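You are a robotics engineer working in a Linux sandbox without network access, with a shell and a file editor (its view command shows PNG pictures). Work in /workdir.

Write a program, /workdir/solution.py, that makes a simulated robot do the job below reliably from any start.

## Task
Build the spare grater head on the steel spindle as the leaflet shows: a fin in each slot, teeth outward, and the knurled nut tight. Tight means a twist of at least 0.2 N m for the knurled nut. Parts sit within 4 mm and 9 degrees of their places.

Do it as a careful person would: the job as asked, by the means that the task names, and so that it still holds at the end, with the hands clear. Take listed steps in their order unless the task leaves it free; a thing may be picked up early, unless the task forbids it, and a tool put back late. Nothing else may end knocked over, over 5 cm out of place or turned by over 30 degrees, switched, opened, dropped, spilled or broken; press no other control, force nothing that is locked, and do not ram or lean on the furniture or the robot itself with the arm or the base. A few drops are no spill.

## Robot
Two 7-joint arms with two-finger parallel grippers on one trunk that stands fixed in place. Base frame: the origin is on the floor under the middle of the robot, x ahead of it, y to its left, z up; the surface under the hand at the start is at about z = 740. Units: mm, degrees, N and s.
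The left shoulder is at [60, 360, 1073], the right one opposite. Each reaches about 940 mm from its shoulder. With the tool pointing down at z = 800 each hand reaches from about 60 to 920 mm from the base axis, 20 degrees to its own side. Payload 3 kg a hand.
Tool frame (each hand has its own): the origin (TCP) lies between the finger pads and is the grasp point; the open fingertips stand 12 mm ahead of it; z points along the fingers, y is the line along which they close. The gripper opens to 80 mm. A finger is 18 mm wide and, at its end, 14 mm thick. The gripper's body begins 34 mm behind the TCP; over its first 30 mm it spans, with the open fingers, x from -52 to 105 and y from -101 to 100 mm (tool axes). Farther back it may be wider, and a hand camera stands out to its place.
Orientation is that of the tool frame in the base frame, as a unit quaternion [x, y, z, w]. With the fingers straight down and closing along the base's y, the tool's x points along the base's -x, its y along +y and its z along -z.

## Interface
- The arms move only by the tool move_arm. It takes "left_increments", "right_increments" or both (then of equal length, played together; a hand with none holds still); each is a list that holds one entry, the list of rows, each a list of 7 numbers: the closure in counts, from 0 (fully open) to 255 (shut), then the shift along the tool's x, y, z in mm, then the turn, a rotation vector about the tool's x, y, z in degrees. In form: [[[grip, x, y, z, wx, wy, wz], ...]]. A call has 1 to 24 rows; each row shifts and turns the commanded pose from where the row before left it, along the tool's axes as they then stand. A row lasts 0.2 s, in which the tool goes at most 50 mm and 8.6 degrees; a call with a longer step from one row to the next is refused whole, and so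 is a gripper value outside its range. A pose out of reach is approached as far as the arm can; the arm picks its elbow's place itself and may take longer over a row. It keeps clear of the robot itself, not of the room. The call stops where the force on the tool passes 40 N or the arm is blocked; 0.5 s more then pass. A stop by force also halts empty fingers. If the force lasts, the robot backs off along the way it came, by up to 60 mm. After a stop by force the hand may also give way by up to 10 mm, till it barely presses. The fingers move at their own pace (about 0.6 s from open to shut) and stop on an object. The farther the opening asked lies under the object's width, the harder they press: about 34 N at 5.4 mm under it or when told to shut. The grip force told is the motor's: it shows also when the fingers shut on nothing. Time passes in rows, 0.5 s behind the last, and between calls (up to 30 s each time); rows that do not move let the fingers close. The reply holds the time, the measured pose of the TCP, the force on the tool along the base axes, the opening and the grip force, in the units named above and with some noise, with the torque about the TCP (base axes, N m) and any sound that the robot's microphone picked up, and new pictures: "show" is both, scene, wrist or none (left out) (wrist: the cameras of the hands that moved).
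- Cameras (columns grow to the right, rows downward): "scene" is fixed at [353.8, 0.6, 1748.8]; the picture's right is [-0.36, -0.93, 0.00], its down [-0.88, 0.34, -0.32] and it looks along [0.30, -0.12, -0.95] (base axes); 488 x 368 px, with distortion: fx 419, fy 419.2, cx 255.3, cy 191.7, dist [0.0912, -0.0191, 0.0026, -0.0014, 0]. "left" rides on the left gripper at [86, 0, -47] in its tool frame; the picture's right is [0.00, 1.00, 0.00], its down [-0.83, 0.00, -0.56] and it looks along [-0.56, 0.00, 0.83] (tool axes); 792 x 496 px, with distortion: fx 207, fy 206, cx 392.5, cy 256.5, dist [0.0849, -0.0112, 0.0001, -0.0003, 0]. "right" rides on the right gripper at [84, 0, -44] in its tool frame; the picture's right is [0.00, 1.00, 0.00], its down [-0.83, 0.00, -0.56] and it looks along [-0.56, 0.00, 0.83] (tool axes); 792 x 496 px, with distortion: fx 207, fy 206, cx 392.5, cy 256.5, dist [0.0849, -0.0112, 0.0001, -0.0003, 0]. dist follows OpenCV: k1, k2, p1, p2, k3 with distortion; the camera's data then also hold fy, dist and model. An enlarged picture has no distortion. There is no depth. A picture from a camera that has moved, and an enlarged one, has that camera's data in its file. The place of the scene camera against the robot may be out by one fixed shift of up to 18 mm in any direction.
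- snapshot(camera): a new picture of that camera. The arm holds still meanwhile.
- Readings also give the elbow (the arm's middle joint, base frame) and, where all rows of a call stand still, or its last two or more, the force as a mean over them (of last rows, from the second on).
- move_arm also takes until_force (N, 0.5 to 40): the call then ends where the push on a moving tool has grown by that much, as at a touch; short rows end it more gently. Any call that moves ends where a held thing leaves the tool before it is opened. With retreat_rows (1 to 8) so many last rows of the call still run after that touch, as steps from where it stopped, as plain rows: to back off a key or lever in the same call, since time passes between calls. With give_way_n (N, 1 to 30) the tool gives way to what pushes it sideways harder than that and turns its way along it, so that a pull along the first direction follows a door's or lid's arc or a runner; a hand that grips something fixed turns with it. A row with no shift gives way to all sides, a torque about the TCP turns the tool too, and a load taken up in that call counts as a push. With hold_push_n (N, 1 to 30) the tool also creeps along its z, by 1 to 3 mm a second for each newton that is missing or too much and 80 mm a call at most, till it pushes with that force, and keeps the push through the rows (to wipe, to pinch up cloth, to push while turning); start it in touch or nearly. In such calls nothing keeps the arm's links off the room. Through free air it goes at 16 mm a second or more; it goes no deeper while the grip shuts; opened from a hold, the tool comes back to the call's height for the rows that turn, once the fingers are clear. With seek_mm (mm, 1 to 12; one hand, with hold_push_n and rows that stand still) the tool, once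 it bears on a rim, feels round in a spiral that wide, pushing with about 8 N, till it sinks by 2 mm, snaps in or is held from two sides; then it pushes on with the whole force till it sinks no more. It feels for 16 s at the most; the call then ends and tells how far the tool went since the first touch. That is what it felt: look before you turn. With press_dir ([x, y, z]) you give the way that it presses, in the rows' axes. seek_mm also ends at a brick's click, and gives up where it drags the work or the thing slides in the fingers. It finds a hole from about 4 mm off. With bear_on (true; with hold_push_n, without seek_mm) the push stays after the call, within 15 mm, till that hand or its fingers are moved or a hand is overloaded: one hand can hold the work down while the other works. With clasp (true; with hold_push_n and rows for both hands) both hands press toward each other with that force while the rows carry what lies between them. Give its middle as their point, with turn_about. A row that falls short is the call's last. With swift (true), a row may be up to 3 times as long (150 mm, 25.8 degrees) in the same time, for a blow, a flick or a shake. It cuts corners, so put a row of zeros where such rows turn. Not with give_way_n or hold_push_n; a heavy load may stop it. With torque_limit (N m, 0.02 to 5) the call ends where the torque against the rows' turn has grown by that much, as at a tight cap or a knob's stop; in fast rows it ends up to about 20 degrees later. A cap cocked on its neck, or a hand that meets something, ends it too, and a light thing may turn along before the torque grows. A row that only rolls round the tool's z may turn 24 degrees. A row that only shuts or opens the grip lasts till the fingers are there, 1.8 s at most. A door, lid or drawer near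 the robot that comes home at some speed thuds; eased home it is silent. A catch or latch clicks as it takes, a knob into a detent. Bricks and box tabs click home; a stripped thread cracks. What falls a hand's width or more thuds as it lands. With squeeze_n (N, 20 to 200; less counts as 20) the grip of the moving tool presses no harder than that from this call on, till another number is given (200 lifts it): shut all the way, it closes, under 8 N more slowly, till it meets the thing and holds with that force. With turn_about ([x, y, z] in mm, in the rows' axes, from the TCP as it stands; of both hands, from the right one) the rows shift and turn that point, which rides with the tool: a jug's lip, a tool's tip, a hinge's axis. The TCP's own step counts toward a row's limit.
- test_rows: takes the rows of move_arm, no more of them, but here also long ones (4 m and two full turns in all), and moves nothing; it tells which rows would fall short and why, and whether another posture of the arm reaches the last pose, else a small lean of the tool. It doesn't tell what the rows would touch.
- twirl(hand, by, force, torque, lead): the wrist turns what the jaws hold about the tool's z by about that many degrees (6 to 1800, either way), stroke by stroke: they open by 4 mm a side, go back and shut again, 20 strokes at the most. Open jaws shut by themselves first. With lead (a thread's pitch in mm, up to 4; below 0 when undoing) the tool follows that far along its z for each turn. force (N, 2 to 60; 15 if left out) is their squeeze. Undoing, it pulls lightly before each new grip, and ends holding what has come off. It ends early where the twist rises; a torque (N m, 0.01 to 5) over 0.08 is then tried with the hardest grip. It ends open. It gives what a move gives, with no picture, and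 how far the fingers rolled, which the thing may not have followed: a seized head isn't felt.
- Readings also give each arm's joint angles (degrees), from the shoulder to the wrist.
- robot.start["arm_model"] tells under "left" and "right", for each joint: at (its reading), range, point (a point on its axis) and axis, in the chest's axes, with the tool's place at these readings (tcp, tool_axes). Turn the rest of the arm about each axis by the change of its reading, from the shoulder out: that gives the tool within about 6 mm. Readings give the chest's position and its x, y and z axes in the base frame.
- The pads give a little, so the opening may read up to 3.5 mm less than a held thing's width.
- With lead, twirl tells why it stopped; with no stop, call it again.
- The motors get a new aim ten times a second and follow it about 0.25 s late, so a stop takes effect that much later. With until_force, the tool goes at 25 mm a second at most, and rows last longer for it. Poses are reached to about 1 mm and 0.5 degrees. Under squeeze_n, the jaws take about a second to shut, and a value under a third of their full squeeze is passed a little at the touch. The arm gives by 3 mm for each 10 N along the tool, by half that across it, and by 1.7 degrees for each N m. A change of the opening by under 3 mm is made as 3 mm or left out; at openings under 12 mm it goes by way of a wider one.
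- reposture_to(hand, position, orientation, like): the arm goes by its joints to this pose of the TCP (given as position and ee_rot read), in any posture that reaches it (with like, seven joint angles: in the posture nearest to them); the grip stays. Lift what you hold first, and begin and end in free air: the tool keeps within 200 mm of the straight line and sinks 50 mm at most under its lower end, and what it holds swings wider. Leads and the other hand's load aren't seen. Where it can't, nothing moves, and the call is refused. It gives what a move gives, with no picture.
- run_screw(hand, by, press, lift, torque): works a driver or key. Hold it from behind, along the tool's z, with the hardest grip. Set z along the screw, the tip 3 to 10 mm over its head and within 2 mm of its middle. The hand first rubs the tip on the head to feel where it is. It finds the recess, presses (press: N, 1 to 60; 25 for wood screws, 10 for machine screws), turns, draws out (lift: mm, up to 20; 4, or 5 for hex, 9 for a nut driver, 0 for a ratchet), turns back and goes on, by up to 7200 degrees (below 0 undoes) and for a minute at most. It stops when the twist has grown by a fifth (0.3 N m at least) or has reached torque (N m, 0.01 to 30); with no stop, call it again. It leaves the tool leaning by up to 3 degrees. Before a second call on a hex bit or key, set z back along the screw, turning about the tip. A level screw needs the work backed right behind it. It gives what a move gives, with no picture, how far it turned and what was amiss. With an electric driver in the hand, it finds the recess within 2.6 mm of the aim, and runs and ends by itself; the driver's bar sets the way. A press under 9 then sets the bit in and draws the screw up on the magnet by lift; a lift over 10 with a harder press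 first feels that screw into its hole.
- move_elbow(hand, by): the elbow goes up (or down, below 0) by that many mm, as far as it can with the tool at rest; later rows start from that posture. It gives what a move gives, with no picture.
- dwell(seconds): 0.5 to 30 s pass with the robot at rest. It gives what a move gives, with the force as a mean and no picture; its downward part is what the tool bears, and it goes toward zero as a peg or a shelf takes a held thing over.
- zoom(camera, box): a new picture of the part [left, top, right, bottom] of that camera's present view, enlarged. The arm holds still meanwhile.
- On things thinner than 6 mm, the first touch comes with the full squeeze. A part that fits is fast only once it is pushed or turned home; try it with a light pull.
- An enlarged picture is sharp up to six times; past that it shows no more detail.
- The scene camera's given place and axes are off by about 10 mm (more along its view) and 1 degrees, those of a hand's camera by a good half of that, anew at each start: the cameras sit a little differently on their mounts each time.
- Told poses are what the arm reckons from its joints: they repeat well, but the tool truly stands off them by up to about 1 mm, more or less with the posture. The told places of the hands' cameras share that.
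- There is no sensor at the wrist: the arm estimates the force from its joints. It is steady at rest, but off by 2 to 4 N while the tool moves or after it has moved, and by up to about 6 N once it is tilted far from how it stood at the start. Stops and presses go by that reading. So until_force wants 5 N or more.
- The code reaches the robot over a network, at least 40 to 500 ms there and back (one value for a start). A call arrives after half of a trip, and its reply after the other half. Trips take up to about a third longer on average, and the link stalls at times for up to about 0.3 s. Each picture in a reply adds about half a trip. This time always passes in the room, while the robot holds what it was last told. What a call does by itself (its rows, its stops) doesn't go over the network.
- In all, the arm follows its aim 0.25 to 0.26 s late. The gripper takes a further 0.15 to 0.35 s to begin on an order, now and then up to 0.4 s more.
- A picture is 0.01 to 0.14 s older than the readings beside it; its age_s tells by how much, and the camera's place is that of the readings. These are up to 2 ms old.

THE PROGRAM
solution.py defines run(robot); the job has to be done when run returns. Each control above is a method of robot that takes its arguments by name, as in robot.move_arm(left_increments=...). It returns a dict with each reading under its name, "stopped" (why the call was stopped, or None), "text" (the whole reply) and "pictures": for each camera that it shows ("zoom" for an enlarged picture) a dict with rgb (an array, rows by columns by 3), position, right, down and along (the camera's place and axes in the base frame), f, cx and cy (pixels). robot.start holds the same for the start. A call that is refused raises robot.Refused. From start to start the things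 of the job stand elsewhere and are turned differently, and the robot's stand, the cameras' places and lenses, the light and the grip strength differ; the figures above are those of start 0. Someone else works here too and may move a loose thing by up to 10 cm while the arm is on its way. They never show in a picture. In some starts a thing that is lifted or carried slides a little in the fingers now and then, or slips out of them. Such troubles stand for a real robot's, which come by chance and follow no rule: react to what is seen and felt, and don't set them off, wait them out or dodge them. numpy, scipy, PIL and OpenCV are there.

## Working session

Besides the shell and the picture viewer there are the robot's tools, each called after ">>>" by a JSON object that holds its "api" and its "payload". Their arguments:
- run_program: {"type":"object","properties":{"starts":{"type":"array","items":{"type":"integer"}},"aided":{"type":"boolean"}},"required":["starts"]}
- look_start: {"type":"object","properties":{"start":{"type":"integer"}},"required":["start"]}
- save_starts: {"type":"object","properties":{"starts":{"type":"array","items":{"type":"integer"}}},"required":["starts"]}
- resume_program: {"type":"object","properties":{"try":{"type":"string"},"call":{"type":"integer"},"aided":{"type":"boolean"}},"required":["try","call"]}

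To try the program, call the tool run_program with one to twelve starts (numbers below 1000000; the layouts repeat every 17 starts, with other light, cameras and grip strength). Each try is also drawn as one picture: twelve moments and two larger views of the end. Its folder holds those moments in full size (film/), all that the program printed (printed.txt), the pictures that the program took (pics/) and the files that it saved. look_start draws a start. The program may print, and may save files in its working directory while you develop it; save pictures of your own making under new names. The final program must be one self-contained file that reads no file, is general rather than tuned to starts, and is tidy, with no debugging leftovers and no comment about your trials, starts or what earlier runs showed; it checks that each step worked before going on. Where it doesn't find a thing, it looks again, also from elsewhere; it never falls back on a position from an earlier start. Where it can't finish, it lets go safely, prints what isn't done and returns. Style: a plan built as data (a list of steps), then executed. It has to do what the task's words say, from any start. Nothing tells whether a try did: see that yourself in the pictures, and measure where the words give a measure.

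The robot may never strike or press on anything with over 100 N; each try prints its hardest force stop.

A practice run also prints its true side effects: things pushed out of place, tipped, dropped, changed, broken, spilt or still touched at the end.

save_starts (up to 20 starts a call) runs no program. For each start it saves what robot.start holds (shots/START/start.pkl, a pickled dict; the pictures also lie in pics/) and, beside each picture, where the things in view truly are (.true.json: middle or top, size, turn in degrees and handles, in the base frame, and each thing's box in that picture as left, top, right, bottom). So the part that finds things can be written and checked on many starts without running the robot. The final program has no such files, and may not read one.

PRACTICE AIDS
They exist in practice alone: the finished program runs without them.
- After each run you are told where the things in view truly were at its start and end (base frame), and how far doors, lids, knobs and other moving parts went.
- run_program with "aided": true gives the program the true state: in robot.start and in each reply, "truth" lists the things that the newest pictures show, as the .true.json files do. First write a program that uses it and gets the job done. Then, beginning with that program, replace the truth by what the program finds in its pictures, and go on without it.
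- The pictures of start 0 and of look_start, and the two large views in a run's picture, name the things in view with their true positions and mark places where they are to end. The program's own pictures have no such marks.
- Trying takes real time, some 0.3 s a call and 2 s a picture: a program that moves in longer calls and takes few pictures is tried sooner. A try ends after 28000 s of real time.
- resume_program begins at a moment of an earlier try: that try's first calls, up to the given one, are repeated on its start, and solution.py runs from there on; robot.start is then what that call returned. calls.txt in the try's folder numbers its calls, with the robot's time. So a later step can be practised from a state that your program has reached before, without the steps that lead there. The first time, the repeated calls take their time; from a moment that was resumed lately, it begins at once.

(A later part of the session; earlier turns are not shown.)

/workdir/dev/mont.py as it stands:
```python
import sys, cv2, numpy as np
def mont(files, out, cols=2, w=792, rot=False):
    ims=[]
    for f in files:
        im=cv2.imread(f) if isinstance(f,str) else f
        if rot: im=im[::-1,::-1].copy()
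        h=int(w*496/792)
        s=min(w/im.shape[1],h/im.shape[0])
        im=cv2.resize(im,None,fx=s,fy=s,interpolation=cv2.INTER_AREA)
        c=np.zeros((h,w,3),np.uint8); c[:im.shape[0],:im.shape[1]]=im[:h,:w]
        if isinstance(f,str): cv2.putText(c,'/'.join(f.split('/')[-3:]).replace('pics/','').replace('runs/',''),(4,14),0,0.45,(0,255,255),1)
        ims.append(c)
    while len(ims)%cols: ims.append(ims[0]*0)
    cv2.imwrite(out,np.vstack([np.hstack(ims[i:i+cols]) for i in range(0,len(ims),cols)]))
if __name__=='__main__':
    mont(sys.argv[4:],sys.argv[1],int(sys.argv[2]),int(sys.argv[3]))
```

View /workdir/tmp/m.png

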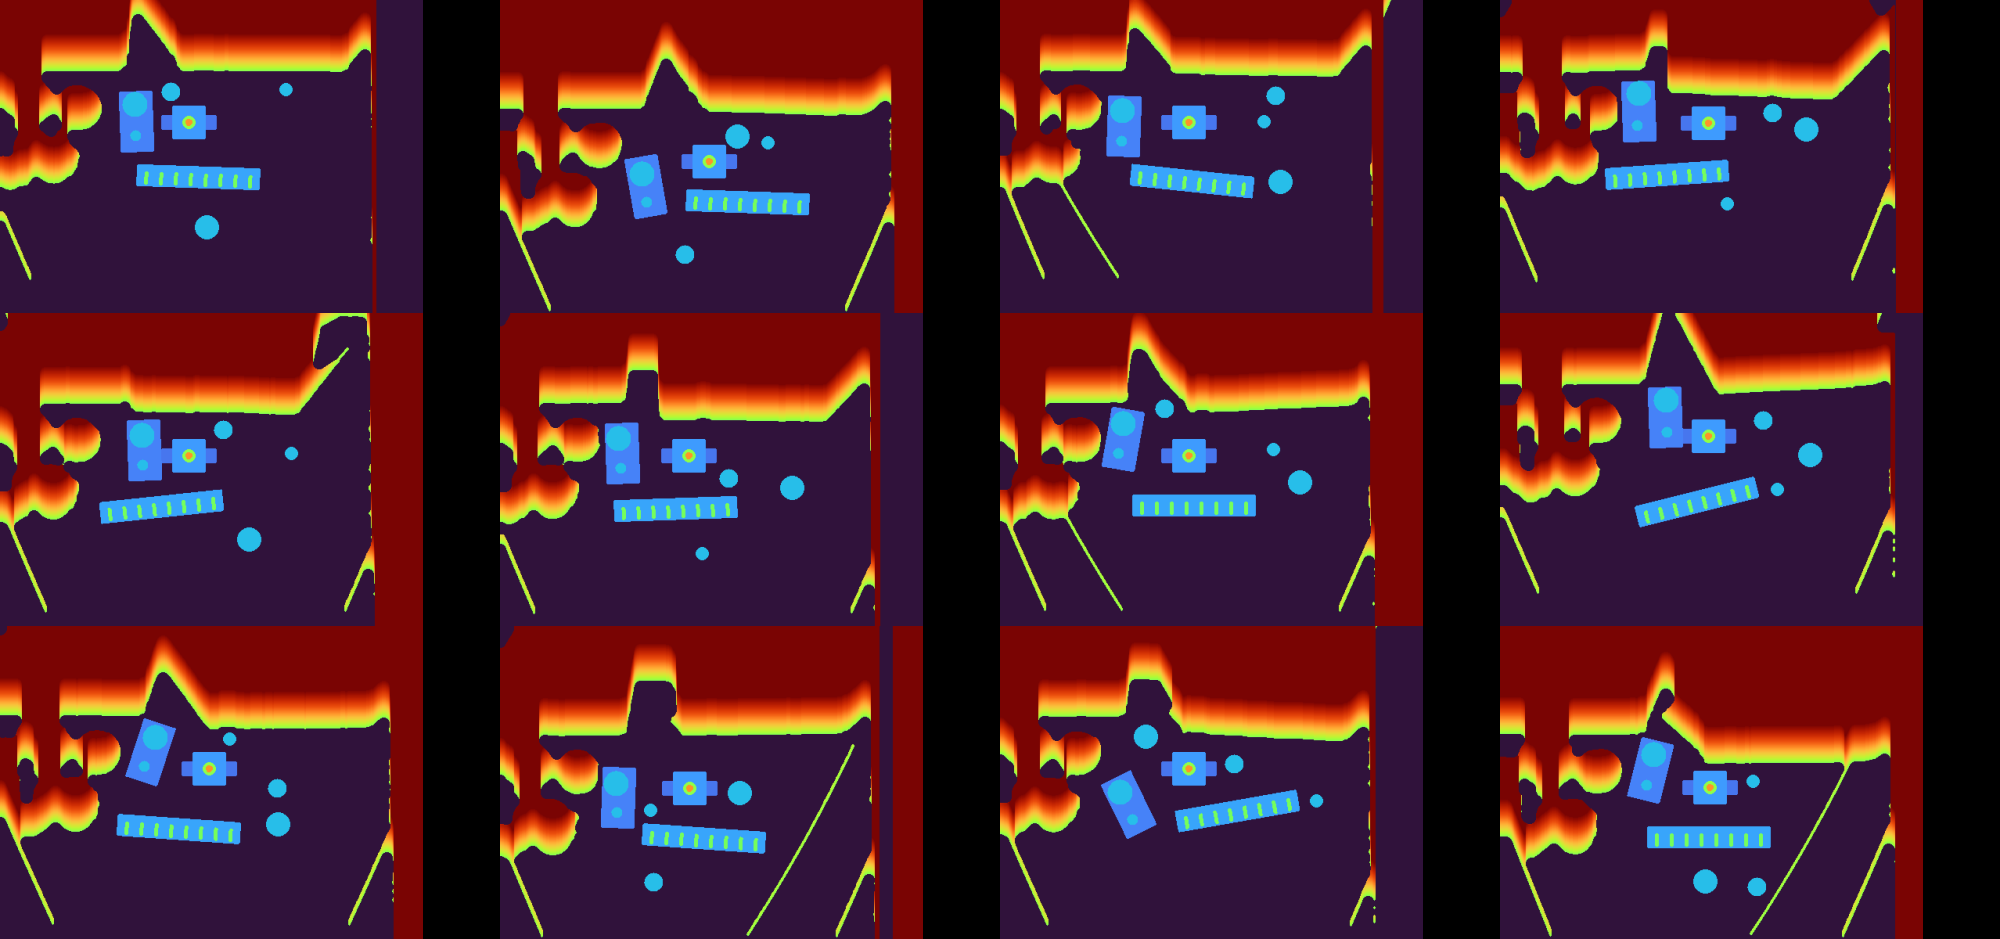

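```bash
cd /workdir; ls; ls dev dev/src runs | head -120; wc -l dev/src/*
```

```text
dev
pics
runs
shots
solution.py
start0
tmp
dev:
base.py
base2.py
collect.py
fit0.py
lib.py
mont.py
rec.py
src
t1.py
t10.py
t2.py
t3.py
t4.py
t5.py
t6.py
t7.py
t8.py
t9.py

dev/src:
a_geometry.py
b_hand.py
c_shapes.py
d_fit.py
e_map.py

runs:
002_start0
003_start0
004_start0
005_start0
006_start0
007_start0
008_start0
009_start1
010_start1
011_start1
012_start0
012_start9
013_start0
013_start1
013_start10
013_start11
013_start12
013_start2
013_start3
013_start4
013_start5
013_start6
013_start7
013_start8
   80 dev/src/a_geometry.py
  155 dev/src/b_hand.py
   81 dev/src/c_shapes.py
   90 dev/src/d_fit.py
  112 dev/src/e_map.py
  518 total
```

```bash
cd /workdir; cat dev/src/a_geometry.py dev/src/b_hand.py
```

```text
"""Builds the spare grater head on the steel spindle, guided by the two hand cameras.

Lengths are in mm and angles in degrees.  A tool pose is [x, y, z, yaw, lean]: at yaw 0 the
camera is on the robot's side of the fingers, and a positive lean raises the camera.
"""
from dataclasses import dataclass, field
from functools import cached_property
from itertools import product

import cv2
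import numpy as np
from scipy.optimize import least_squares
from scipy.spatial.transform import Rotation


class Trouble(Exception):
    """Something did not go as planned; the step may be tried again."""


# ---------------------------------------------------------------- geometry

def frame(place=(0, 0, 0), yaw=0.0, pitch=0.0):
    T = np.eye(4)
    cy, sy, cp, sp = (f(np.radians(a)) for a in (yaw, pitch) for f in (np.cos, np.sin))
    T[:3, :3] = [[cy * cp, -sy, cy * sp], [sy * cp, cy, sy * sp], [-sp, 0, cp]]
    T[:3, 3] = place
    return T


def frame_of(axes, place):
    u, _, vt = np.linalg.svd(axes)
    T = frame(place)
    T[:3, :3] = u @ vt
    return T


def nudge(step):
    """The frame of a shift followed by a rotation vector."""
    T = frame(step[:3])
    T[:3, :3] = cv2.Rodrigues(np.radians(step[3:6]))[0]
    return T


def inverse(T):
    return np.linalg.inv(T)


def carry(T, points):
    return np.asarray(points, float) @ T[:3, :3].T + T[:3, 3]


def tool_frame(pose):
    return frame(pose[:3], pose[3], 180 + pose[4])


def yaw_of(T):
    return np.degrees(np.arctan2(-T[0, 1], T[1, 1]))


def heading(yaw):
    return frame(yaw=yaw)[:3, 0]


def bearing(vector):
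    return np.degrees(np.arctan2(vector[1], vector[0]))


def wrap(angle, period=360.0):
    return (angle + period / 2) % period - period / 2


def raised(pose, by):
    return pose + [0, 0, by, 0, 0]


def pose_for(point, in_tool, yaw, lean):
    """The tool pose that brings a point of the tool frame to a point of the room."""
    return np.r_[point - carry(tool_frame([0, 0, 0, yaw, lean]), in_tool), yaw, lean]


# ---------------------------------------------------------------- cameras and arms

def camera_frame(picture):
    return frame_of(np.stack([picture[k] for k in ('right', 'down', 'along')], 1), picture['position'])


class Lens:
    def __init__(self, picture):
        self.size = np.array(picture['rgb'].shape[1::-1])
        self.focal = np.array([picture['f'], picture.get('fy', picture['f'])])
        self.centre = np.array([picture['cx'], picture['cy']])
        self.distortion = np.array(picture.get('dist', np.zeros(5)), float)

    def pixels(self, points):
        """Where points of the camera frame show; points behind the camera land far outside."""
        xy = points[..., :2] / np.maximum(points[..., 2:], 1e-3)
        if self.distortion.any():
            k1, k2, p1, p2, _ = self.distortion
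            x, y = xy[..., 0], xy[..., 1]
            r2 = np.minimum(x * x + y * y, 5.0)
            scale = 1 + k1 * r2 + k2 * r2 * r2 + 2 * (p1 * y + p2 * x)
            xy = np.stack([x * scale + p2 * r2, y * scale + p1 * r2], -1)
        return xy * self.focal + self.centre

    def rays(self, pixels):
        xy = (pixels - self.centre) / self.focal
        for _ in range(12):
            rays = np.concatenate([xy, np.ones_like(xy[..., :1])], -1)
            xy = xy + 0.8 * (pixels - self.pixels(rays)) / self.focal
        return rays

    def inside(self, pixels, border=0):
        return ((pixels >= border) & (pixels <= self.size - 1 - border)).all(-1)


class View:
    """A picture of a hand camera, with the place of the tool when it was taken."""

    def __init__(self, hand, picture):
        self.hand = hand
        self.rgb = picture['rgb']
        self.lens = Lens(picture)
        self.tool = camera_frame(picture) @ inverse(hand.told_mount)
        self.opening = hand.opening
        self.shade = cv2.GaussianBlur(np.sqrt(self.rgb.astype(np.float32) * 255), (0, 0), 1.1)

    @cached_property
    def edge_tensor(self):
        """At half size: the edges' doubled angles as vectors, of length one where they are strong."""
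        small = cv2.GaussianBlur(self.shade, (0, 0), 1.3)[::2, ::2]
        gy, gx = np.gradient(small, axis=(0, 1))
        tensor = np.stack([(gx * gx - gy * gy).sum(2), 2 * (gx * gy).sum(2)], 2)
        return tensor / ((gx * gx + gy * gy).sum(2, keepdims=True) + 30)

    @property
    def camera(self):
        return self.tool @ self.hand.mount

    def pixels(self, points):
        return self.lens.pixels(carry(inverse(self.camera), points))

    def on_level(self, pixels, z):
        """Where the lines of sight through these pixels meet a level plane."""
        rays = self.lens.rays(np.asarray(pixels, float)) @ self.camera[:3, :3].T
        eye = self.camera[:3, 3]
        return eye + rays * (z - eye[2]) / np.minimum(rays[..., 2:], -1e-3)


class Hand:
    ROW_SHIFT, ROW_TURN, MOST_ROWS = 45.0, 8.0, 24

    def __init__(self, robot, side):
        self.robot, self.side = robot, side
        self.reading = robot.start
        picture = robot.start['pictures'].get(side) or robot.snapshot(camera=side)['pictures'][side]
        self.lens = Lens(picture)
        self.told_mount = inverse(self.tool) @ camera_frame(picture)
        self.mount = self.told_mount
        self.shoulder = np.add(robot.start['chest position'], robot.start['arm_model'][side]['point'][0])
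        self.grip = 0
        self.pose = np.zeros(5)
        self.resync()

    @property
    def tool(self):
        return frame_of(Rotation.from_quat(self.reading[self.side + '_ee_rot']).as_matrix(),
                        self.reading[self.side + '_position'])

    @property
    def opening(self):
        return self.reading[self.side + '_opening']

    def resync(self):
        """Takes the measured pose as the commanded one, as the robot does after a stop."""
        self.aim = self.tool
        yaw = self.pose[3] + wrap(yaw_of(self.aim) - self.pose[3])
        along = self.aim[:3, 2]
        lean = np.degrees(np.arctan2(-along @ heading(yaw), -along[2]))
        self.pose = np.r_[self.aim[:3, 3], yaw, lean]

    def rows(self, frames):
        steps = [inverse(a) @ b for a, b in zip([self.aim] + frames, frames)]
        return [[self.grip, *map(float, T[:3, 3]),
                 *map(float, Rotation.from_matrix(T[:3, :3]).as_rotvec(degrees=True))] for T in steps]

    def send(self, rows, **options):
        self.reading = self.robot.move_arm(**{self.side + '_increments': [rows]}, **options)
        return not self.reading['stopped']

    def arrived(self):
        miss = inverse(self.aim) @ self.tool
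        return np.linalg.norm(miss[:3, 3]) < 3 and np.trace(miss[:3, :3]) > 2.998

    def move(self, goal, shift=ROW_SHIFT, **options):
        """Goes straight to a pose.  Tells whether it got there without a stop."""
        goal = np.array(goal, float)
        span = goal - self.pose
        count = max(np.linalg.norm(span[:3]) / shift, np.linalg.norm(span[3:]) / self.ROW_TURN, 1)
        frames = [tool_frame(p) for p in np.linspace(self.pose, goal, int(np.ceil(count)) + 1)[1:]]
        start = self.pose
        for first in range(0, len(frames), self.MOST_ROWS):
            batch = frames[first:first + self.MOST_ROWS]
            free = self.send(self.rows(batch), **options)
            self.aim = batch[-1]
            self.pose = start + span * (first + len(batch)) / len(frames)
            if free and not self.arrived():
                print('MISS', np.round(self.pose, 1), self.tool[:3, 3], self.reading[self.side + '_joint angles'], self.reading['text'].split('chest axes')[-1][50:])  #DEV
                free = self.send(self.rows([self.aim] * 2))
                print('  then', self.tool[:3, 3], self.arrived())  #DEV
            if not (free and self.arrived()):
                self.resync()
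                return False
        return True

    def go(self, goal, **options):
        if not (self.move(goal, **options) or not self.reading['stopped'] and self.move(goal, **options)):
            raise Trouble(f'the {self.side} arm was held up: {self.reading["stopped"] or "out of reach"}')

    def jaws(self, opening):
        self.grip = int(round(255 * (1 - opening / 80)))
        self.send([[self.grip, 0, 0, 0, 0, 0, 0]])

    def snapshot(self):
        return View(self, self.robot.snapshot(camera=self.side)['pictures'][self.side])

    def zoom(self, points):
        """An enlarged picture that holds these points of the room."""
        pixels = self.lens.pixels(carry(inverse(self.tool @ self.mount), points))
        low, high = pixels.min(0), pixels.max(0)
        size = self.lens.size * np.clip(((high - low + 6) / self.lens.size).max(), 1 / 6, 0.9)
        corner = np.clip((low + high - size) / 2, 0, self.lens.size - 1 - size)
        box = [int(v) for v in (*corner, *(corner + size))]
        return View(self, self.robot.zoom(camera=self.side, box=box)['pictures']['zoom'])
```

```bash
cd /workdir; cat dev/src/c_shapes.py dev/src/d_fit.py
```

```text
# ---------------------------------------------------------------- shapes
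# A shape gives the edges that an eye sees of it: rows of a point and the edge's direction.

def line(a, b, spacing=1.5):
    a, b = np.array(a, float), np.array(b, float)
    count = max(2, int(np.linalg.norm(b - a) / spacing))
    points = a + (np.arange(count)[:, None] + 0.5) / count * (b - a)
    return np.hstack([points, np.tile((b - a) / np.linalg.norm(b - a), (count, 1))])


def ring(radius, z):
    a = np.linspace(0, 2 * np.pi, int(18 + 3 * radius), endpoint=False)
    return np.stack([radius * np.cos(a), radius * np.sin(a), z + 0 * a, -np.sin(a), np.cos(a), 0 * a], 1)


def path(corners, spacing=1.5):
    return np.vstack([line(a, b, spacing) for a, b in zip(corners, corners[1:])])


def rectangle(half_x, half_y, z, spacing=1.5):
    return path([(i * half_x, j * half_y, z) for i, j in ((1, 1), (-1, 1), (-1, -1), (1, -1), (1, 1))], spacing)


def moved(T, edges):
    return np.hstack([carry(T, edges[:, :3]), edges[:, 3:] @ T[:3, :3].T])


class Turned:
    """A body of revolution about z: its (radius, z) profile from the bottom up, and further edges."""

    def __init__(self, profile, *marks):
        self.profile = np.array(profile, float)
        self.marks = marks
        self.radius, self.height = self.profile.max(0)

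    def flanks(self, eye):
        for (r0, z0), (r1, z1) in zip(self.profile, self.profile[1:]):
            if z1 - z0 > 2:
                cosine = (r0 + (r1 - r0) / (z1 - z0) * (eye[2] - z0)) / np.hypot(*eye[:2])
                for side in (-1, 1) if abs(cosine) < 1 else ():
                    out = heading(bearing(eye) + side * np.degrees(np.arccos(cosine)))
                    yield line(r0 * out + [0, 0, z0], r1 * out + [0, 0, z1])

    def edges(self, eye):
        edges = np.vstack([*(ring(r, z) for r, z in self.profile), *self.flanks(eye), *self.marks])
        sight = eye - edges[:, :3]
        steps = np.arange(1.0, 90.0, 1.5)[:, None, None]
        x, y, z = (edges[:, :3] + steps * sight / np.linalg.norm(sight, axis=1, keepdims=True)).T
        radius = np.interp(z, self.profile[:, 1], self.profile[:, 0], left=0, right=0)
        return edges[~(np.hypot(x, y) < radius - 0.15).any(1)]


class Flat:
    """A shape whose edges are the same from wherever it is seen."""

    def __init__(self, *marks):
        self.marks = np.vstack(marks)

    def edges(self, eye):
        return self.marks


def pads(opening):
    """The sharp edges of both finger pads, in the tool frame."""
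    edges = np.vstack([line((-8.7, 2.5, -6.6), (-8.7, 7.5, -6.6), 0.5), line((-6, 8.02, -7), (7, 8.02, -7)),
                       line((8.77, 9.4, -6), (8.77, 9.4, 6), 0.8), line((6.75, 7.5, 10.1), (6.75, 2.5, 10.1), 0.5)])
    edges[:, 1] += opening / 2
    shape = Flat(edges, edges * [1, -1, 1, 1, -1, 1])
    shape.on_fingers = True
    return shape


SLOT_EDGES = path([(14, 1.23, 14), (23.7, 1.23, 14), (23.7, -1.23, 14), (14, -1.23, 14)])
STAND = Turned([(13.9, 11.6), (13.9, 43.9), (4.5, 44), (4.5, 64), (12, 64.05), (12, 68.1)], rectangle(39.95, 39.95, 10.6, 3))
PLATE = Turned([(29.05, 0), (29.05, 4)], ring(7.5, 4))
HUB = Turned([(27.95, 0.4), (27.8, 14)], rectangle(5.57, 5.57, 14), *(moved(frame(yaw=a), SLOT_EDGES) for a in range(0, 360, 45)))
CAP = Turned([(20.5, 0), (20.5, 11.9), (12, 18)], ring(3.2, 18))
WASHER = Turned([(11, 0), (11, 2.5)], ring(3.35, 2.5))
NUT = Turned([(7.5, 0), (7.5, 4.2), (13.5, 4.25), (13.5, 15.5)])


# ---------------------------------------------------------------- fitting shapes to pictures

class Sight:
    """The edges of a shape as one picture should show them, and the edges found near them."""

    def __init__(self, view, shape, seen_as):
        self.view = view
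        edges = shape.edges(inverse(seen_as)[:3, 3])
        points = carry(seen_as, edges[:, :3])
        pixels = view.lens.pixels(points)
        along = view.lens.pixels(carry(seen_as, edges[:, :3] + 0.1 * edges[:, 3:])) - pixels
        shown = view.lens.inside(pixels, 4)
        if not getattr(shape, 'on_fingers', False):
            shown &= ~behind_fingers(view, points)
        self.points, self.pixels = edges[shown, :3], pixels[shown]
        self.along = along[shown] / np.linalg.norm(along[shown], axis=1, keepdims=True)
        self.across = self.along[:, ::-1] * [1, -1]
        if len(self.points) < 12:
            raise Trouble('a thing is out of view')

    def hunt(self, reach):
        """The shift of the whole outline, up to so many pixels, that lies best on edges; and how well."""
        tensor = self.view.edge_tensor
        steps = np.arange(-(reach // 2), reach // 2 + 1, dtype=int)
        every = slice(None, None, len(self.points) // 200 + 1)
        u, v = np.rint(self.pixels[every] / 2).astype(int).T
        nx, ny = self.across[every].T
        rows = np.clip(v + steps[:, None, None], 0, tensor.shape[0] - 1)
        columns = np.clip(u + steps[None, :, None], 0, tensor.shape[1] - 1)
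        weights = np.stack([nx * nx - ny * ny, 2 * nx * ny], 1).astype(np.float32)
        score = np.einsum('abnk,nk->ab', tensor[rows, columns], weights) / len(u)
        row, column = np.unravel_index(score.argmax(), score.shape)
        return 2.0 * np.array([steps[column], steps[row]]), score.max()

    def match(self, reach, shift=0.0):
        """Finds the sharpest edge across each point, rather a near one than a far one."""
        offsets = np.arange(-reach - 2, reach + 2.1, 0.5)
        grid = (self.pixels + shift)[:, None] + offsets[:, None] * self.across[:, None]
        strips = [(grid + t * self.along[:, None]).astype(np.float32) for t in (-2, 0, 2)]
        profile = np.mean([cv2.remap(self.view.shade, g, None, cv2.INTER_LINEAR, borderMode=cv2.BORDER_REPLICATE)
                           for g in strips], 0)
        slope = np.linalg.norm(profile[:, 4:] - profile[:, :-4], axis=2)
        peak = (slope[:, 1:-1] >= slope[:, :-2]) & (slope[:, 1:-1] >= slope[:, 2:])
        best = (slope[:, 1:-1] * peak * np.exp(-0.5 * (offsets[3:-3] / reach) ** 2)).argmax(1)
        each = np.arange(len(best))
        before, at, after = (slope[each, best + k] for k in range(3))
        fine = np.clip(0.25 * (before - after) / np.minimum(before - 2 * at + after, -1e-6), -0.5, 0.5)
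        self.found = self.pixels + shift + (offsets[best + 3] + fine)[:, None] * self.across
        self.weight = peak[each, best] * np.clip((at - 2) / 8, 0, 1)

    def misses(self, seen_as):
        return ((self.view.lens.pixels(carry(seen_as, self.points)) - self.found) * self.across).sum(1)


def behind_fingers(view, points):
    """Which points of the camera frame the fingers or the gripper's body hide."""
    eye, points = view.hand.mount[:3, 3], carry(view.hand.mount, points)
    hidden = np.zeros(len(points), bool)
    for x in (20, 10, 5, 0, -5, -10):
        share = (eye[0] - x) / np.maximum(eye[0] - points[:, 0], 1e-6)
        _, y, z = (eye + share[:, None] * (points - eye)).T
        out = abs(y) - view.opening / 2
        finger = (x < 15) & (z < 12.6) & (out > -0.4) & (out < 15.5 + np.clip(-6 - z, 0, 13))
        hidden |= (share < 1) & (finger | (z < -33) & (abs(y) < 106))
    return hidden


def fit(scene, start, spread, hunt=0, reaches=(8, 5, 3)):
    """Adjusts numbers till the shapes of a scene lie on the edges of their pictures.

    scene(numbers) lists (view, shape, the shape's frame in the camera frame); spread tells how far
    each number may be from its start.  Gives the numbers and the least share of edges found.
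    """
    start, spread = np.array(start, float), np.array(spread, float)
    numbers = start
    for stage, reach in enumerate(reaches):
        sights = [Sight(*entry) for entry in scene(numbers)]
        for sight in sights:
            sight.match(reach, sight.hunt(hunt)[0] if hunt and not stage else 0.0)

        def residuals(scaled):
            misses = np.concatenate([s.weight * s.misses(entry[2]) for s, entry in zip(sights, scene(start + scaled * spread))])
            soft = reach / 4 if stage else 10.0
            return np.r_[np.sign(misses) * soft * np.sqrt(np.log1p((misses / soft) ** 2)) / 2, scaled]

        numbers = start + spread * least_squares(residuals, (numbers - start) / spread, max_nfev=25, xtol=1e-4).x
    shares = [np.mean((abs(s.misses(entry[2])) < 1.5) & (s.weight > 0.25)) for s, entry in zip(sights, scene(numbers))]
    return numbers, min(shares)
```

```bash
cd /workdir; cat dev/src/e_map.py dev/lib.py dev/rec.py dev/t6.py
```

```text
# ---------------------------------------------------------------- the table from above

CELL, CORNER, CELLS = 2.0, np.array([250.0, -640.0]), (400, 540)
GRID = CORNER + CELL * np.stack(np.indices(CELLS), -1)

# log(red / green) and log(blue / green), counted from the table's own
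COLOURS = {'table': (0, 0), 'blue': (-0.11, 0.62), 'gold': (0.47, -0.56), 'red': (1.19, 0.1),
           'pine': (0.45, -0.16), 'walnut': (0.62, -0.06), 'white': (0.3, 0.15)}


def chroma(rgb):
    logs = np.log(rgb.astype(np.float32) + 8)
    return logs[..., [0, 2]] - logs[..., [1]]


def box(half_x, half_y, x=0.0):
    return np.array([(x + i * half_x, j * half_y, 0) for i, j in ((1, 1), (-1, 1), (-1, -1), (1, -1))], float)


def disc(radius):
    return ring(radius, 0)[:, :3]


def paint(image, points, value, corner=CORNER):
    cells = np.rint((points[:, 1::-1] - corner[::-1]) / CELL * 16).astype(np.int32)
    return cv2.fillConvexPoly(image, cv2.convexHull(cells), value, shift=4)


def kernel(radius):
    steps = np.arange(-int(radius / CELL), int(radius / CELL) + 1)
    return (np.hypot(steps, steps[:, None]) <= radius / CELL + 0.3).astype(np.uint8)


class TopView:
    """A wide picture laid out on the table, with a colour name's index for each cell."""

    def __init__(self, view, table):
        self.eye, self.level = view.camera[:3, 3], table + 10
        points = carry(inverse(view.camera), np.dstack([GRID, np.full(CELLS, self.level)]).reshape(-1, 3))
        pixels = view.lens.pixels(points).reshape(*CELLS, 2).astype(np.float32)
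        hidden = cv2.dilate(behind_fingers(view, points).reshape(CELLS).astype(np.uint8), kernel(8))
        self.seen = view.lens.inside(pixels, 2) & (hidden == 0)
        rgb = cv2.GaussianBlur(cv2.remap(view.rgb, pixels, None, cv2.INTER_LINEAR), (0, 0), 0.7)
        tint = chroma(rgb)
        tint -= np.median(tint[self.seen & (tint[..., 0] < -0.1) & (tint[..., 1] < 0.1)], 0)
        self.colour = np.argmin([((tint - c) ** 2).sum(-1) for c in COLOURS.values()], 0)
        light = np.log(rgb.mean(-1) + 8)
        self.busy = (self.colour > 0) | (abs(light - cv2.GaussianBlur(light, (0, 0), 3)) > 0.1)

    def past(self, blocks, margin):
        """The cells that are seen and not covered by these blocks."""
        covered = np.zeros(CELLS, np.uint8)
        for foot, top in blocks:
            stretch = (self.eye[2] - self.level) / max(self.eye[2] - top, 50)
            paint(covered, np.vstack([foot, self.eye + (foot - self.eye) * stretch]), 1)
        return self.seen & (cv2.dilate(covered, kernel(margin)) == 0)


def likely_places(tops, blocks, outline, colours, yaws=(0,)):
    """Where a patch of this outline and these colours stands out, as (x, y, yaw), the best first."""
    seen = [top.past(blocks, 2) for top in tops]

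    def share(names):
        wanted = [list(COLOURS).index(name) for name in names]
        return (sum(s & np.isin(top.colour, wanted) for s, top in zip(seen, tops)) / np.maximum(sum(seen), 1)).astype(np.float32)

    own, foreign = share(colours), share([*colours, 'white'])
    half = int(np.linalg.norm(outline, axis=1).max() / CELL) + 9
    scores = []
    for yaw in yaws:
        patch = paint(np.zeros((2 * half + 1,) * 2, np.uint8), carry(frame(yaw=yaw), outline), 1, -np.full(2, half * CELL))
        band = cv2.dilate(patch, kernel(14)) - cv2.dilate(patch, kernel(4))
        scores.append(cv2.filter2D(own, -1, patch / patch.sum()) - cv2.filter2D(foreign, -1, band / band.sum()))
    best, turn = np.max(scores, 0), np.argmax(scores, 0)
    peaks = np.argwhere((best > 0.25) & (best >= cv2.dilate(best, kernel(20))))
    return [(*GRID[i, j], yaws[turn[i, j]], best[i, j]) for i, j in sorted(peaks, key=lambda p: -best[tuple(p)])]


def clutter_heights(tops, blocks, table):
    """A height for each cell that is neither bare table nor a known block.

    Unknown things count as cup-high at their near edge and as rising away from the robot, as the
    leaflets do.
    """
    busy = np.any([top.busy & top.past(blocks, 14) for top in tops], 0).astype(np.uint8)
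    busy = cv2.morphologyEx(busy, cv2.MORPH_OPEN, np.ones((2, 2), np.uint8))
    busy = cv2.morphologyEx(busy, cv2.MORPH_CLOSE, kernel(16)) > 0
    rows = np.arange(CELLS[0])[:, None]
    busy &= rows >= (~busy).argmax(0)
    depth = rows - np.maximum.accumulate(np.where(busy, -200, rows), 0)
    return (table + busy * (60 + 2.5 * CELL * depth)).astype(np.float32)


class Heights:
    """How high things stand on the table, widened by each of several margins."""
    MARGINS = (2, 4, 6, 10, 16)

    def __init__(self, clutter, blocks):
        heights = clutter
        for foot, top in blocks:
            heights = np.maximum(heights, paint(np.zeros(CELLS, np.float32), foot, float(top)))
        self.widened = np.stack([cv2.dilate(heights, kernel(m)) + m / 4 for m in self.MARGINS], -1)

    def lift_needed(self, points):
        """For each margin, by how much the points have to rise to be clear."""
        cells = np.clip(np.rint((points[:, :2] - CORNER) / CELL).astype(int), 0, np.subtract(CELLS, 1))
        return (self.widened[cells[:, 0], cells[:, 1]] - points[:, 2:]).max(0)

    def clearance(self, points):
        return max([m for m, lift in zip(self.MARGINS, self.lift_needed(points)) if lift <= 0], default=0)


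import sys, pickle, glob, numpy as np, cv2, importlib.util, os
sys.path.insert(0, '/workdir/dev')
from mont import mont
np.set_printoptions(precision=2, suppress=True, linewidth=170)
def load_src():
    g = {}
    for f in sorted(glob.glob('/workdir/dev/src/*.py')):
        exec(compile(open(f).read(), f, 'exec'), g)
    return g
import types
_m = types.ModuleType('sol'); sys.modules['sol'] = _m
for _f in sorted(glob.glob('/workdir/dev/src/*.py')):
    exec(compile(open(_f).read(), _f, 'exec'), _m.__dict__)
S = _m
globals().update({k: v for k, v in _m.__dict__.items() if not k.startswith('__')})
class FakeHand:
    pass
def views(run, use_mount=False):
    REC = pickle.load(open(f'{run}/rec.pkl', 'rb')); hands = {}; out = []; T = None
    for r in REC:
        if 'png' not in r:
            if r['tag'] == 'truth': T = r['T']
            continue
        if r['side'] not in hands:
            h = hands[r['side']] = FakeHand(); h.side = r['side']; h.told_mount = r['told_mount']; h.mount = r['told_mount']
        h = hands[r['side']]; h.opening = r['opening']
        if use_mount: h.mount = r['mount']
        C = r['tool'] @ h.told_mount
        pic = dict(rgb=cv2.imdecode(r['png'], 1), position=C[:3, 3], right=C[:3, 0], down=C[:3, 1], along=C[:3, 2], f=r['f'][0], fy=r['f'][1], cx=r['c'][0], cy=r['c'][1], dist=r['dist'])
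        v = S.View(h, pic); v.tag = r['tag']; v.rec = r; out.append(v)
    return out, hands, T
def bgr(v): return v.rgb[:, :, ::-1].copy()
def dots(im, uv, col=(0, 0, 255), r=1):
    for u, v in uv:
        if abs(u) < 5000 and abs(v) < 5000: cv2.circle(im, (int(round(u * 4)), int(round(v * 4))), int(4 * r), col, -1, cv2.LINE_AA, 2)
    return im
def label(im, t):
    im = np.ascontiguousarray(im); cv2.putText(im, t, (4, 22), 0, 0.75, (0, 255, 255), 2); return im

# ---- dev only: records every view
import pickle
REC = []
def keep(tag, v, **kw):
    ok, buf = cv2.imencode('.png', v.rgb)
    L = v.lens
    REC.append(dict(tag=tag, side=v.hand.side, png=buf, tool=v.tool, opening=v.opening, told_mount=v.hand.told_mount, mount=v.hand.mount,
                    f=L.focal, c=L.centre, dist=L.distortion, **kw))
    return v
def dump():
    pickle.dump(REC, open('rec.pkl', 'wb'))
from lib import *
import time
ims=[]; G=[]; out={}
for st in (0,1,2,3,4,5,6,7,8,10,11,12):
    V,H,T=views(f'runs/013_start{st}')
    C=np.array(T['steel spindle']['centre']); C[2]=740
    for side in ('right','left'):
        h=H[side]; P=[v for v in V if v.hand is h and v.tag.startswith('pads')]; F=[v for v in V if v.hand is h and v.tag=='foot']
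        t=time.time(); D=np.arange(-33,34,3)
        res=[Sight(P[0],pads(80),inverse(h.told_mount@nudge([0,0,d,0,0,0]))).hunt(110) for d in D]
        sc=np.array([r[1] for r in res]); k=sc.argmax(); d=D[k]
        x,q=fit(lambda n:[(v,pads(v.opening),inverse(h.told_mount@nudge(n))) for v in P[:1]],[0,0,d,0,0,0],[6,6,4,.3,.3,.3],hunt=110)
        x,q=fit(lambda n:[(v,pads(v.opening),inverse(h.told_mount@nudge(n))) for v in P],x,[6,6,4,.4,.4,.4],hunt=20)
        h.mount=h.told_mount@nudge(x)
        def scene(n):
            M=h.told_mount@nudge(n[:6])
            return [(v,pads(v.opening),inverse(M)) for v in P]+[(v,stand(),inverse(v.tool@M)@frame(n[6:9]+n[10+3*i:13+3*i],n[9])) for i,v in enumerate(F)]
        y,q2=fit(scene,np.r_[x,C,0,np.zeros(12)],np.r_[3,3,3,.7,.7,.7,5,5,3,3,np.full(12,.4)],hunt=40)
        print(st,side,d,'%.2f %.2f'%(sc.max(),sc[abs(D-d)>6].max()),x,round(q,2),'|',y[:6],y[6:9]-C,y[9:10],round(q2,2),round(time.time()-t,1))
        out[st,side]=y
        if st in(1,2):
          for e in scene(y)[1:4]:
            im=bgr(e[0]); dots(im,Sight(*e).pixels); ims.append(im[::-1,::-1])
pickle.dump(out,open('tmp/cal.pkl','wb'))
mont([np.ascontiguousarray(i) for i in ims],'tmp/m.png',3,660)
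```

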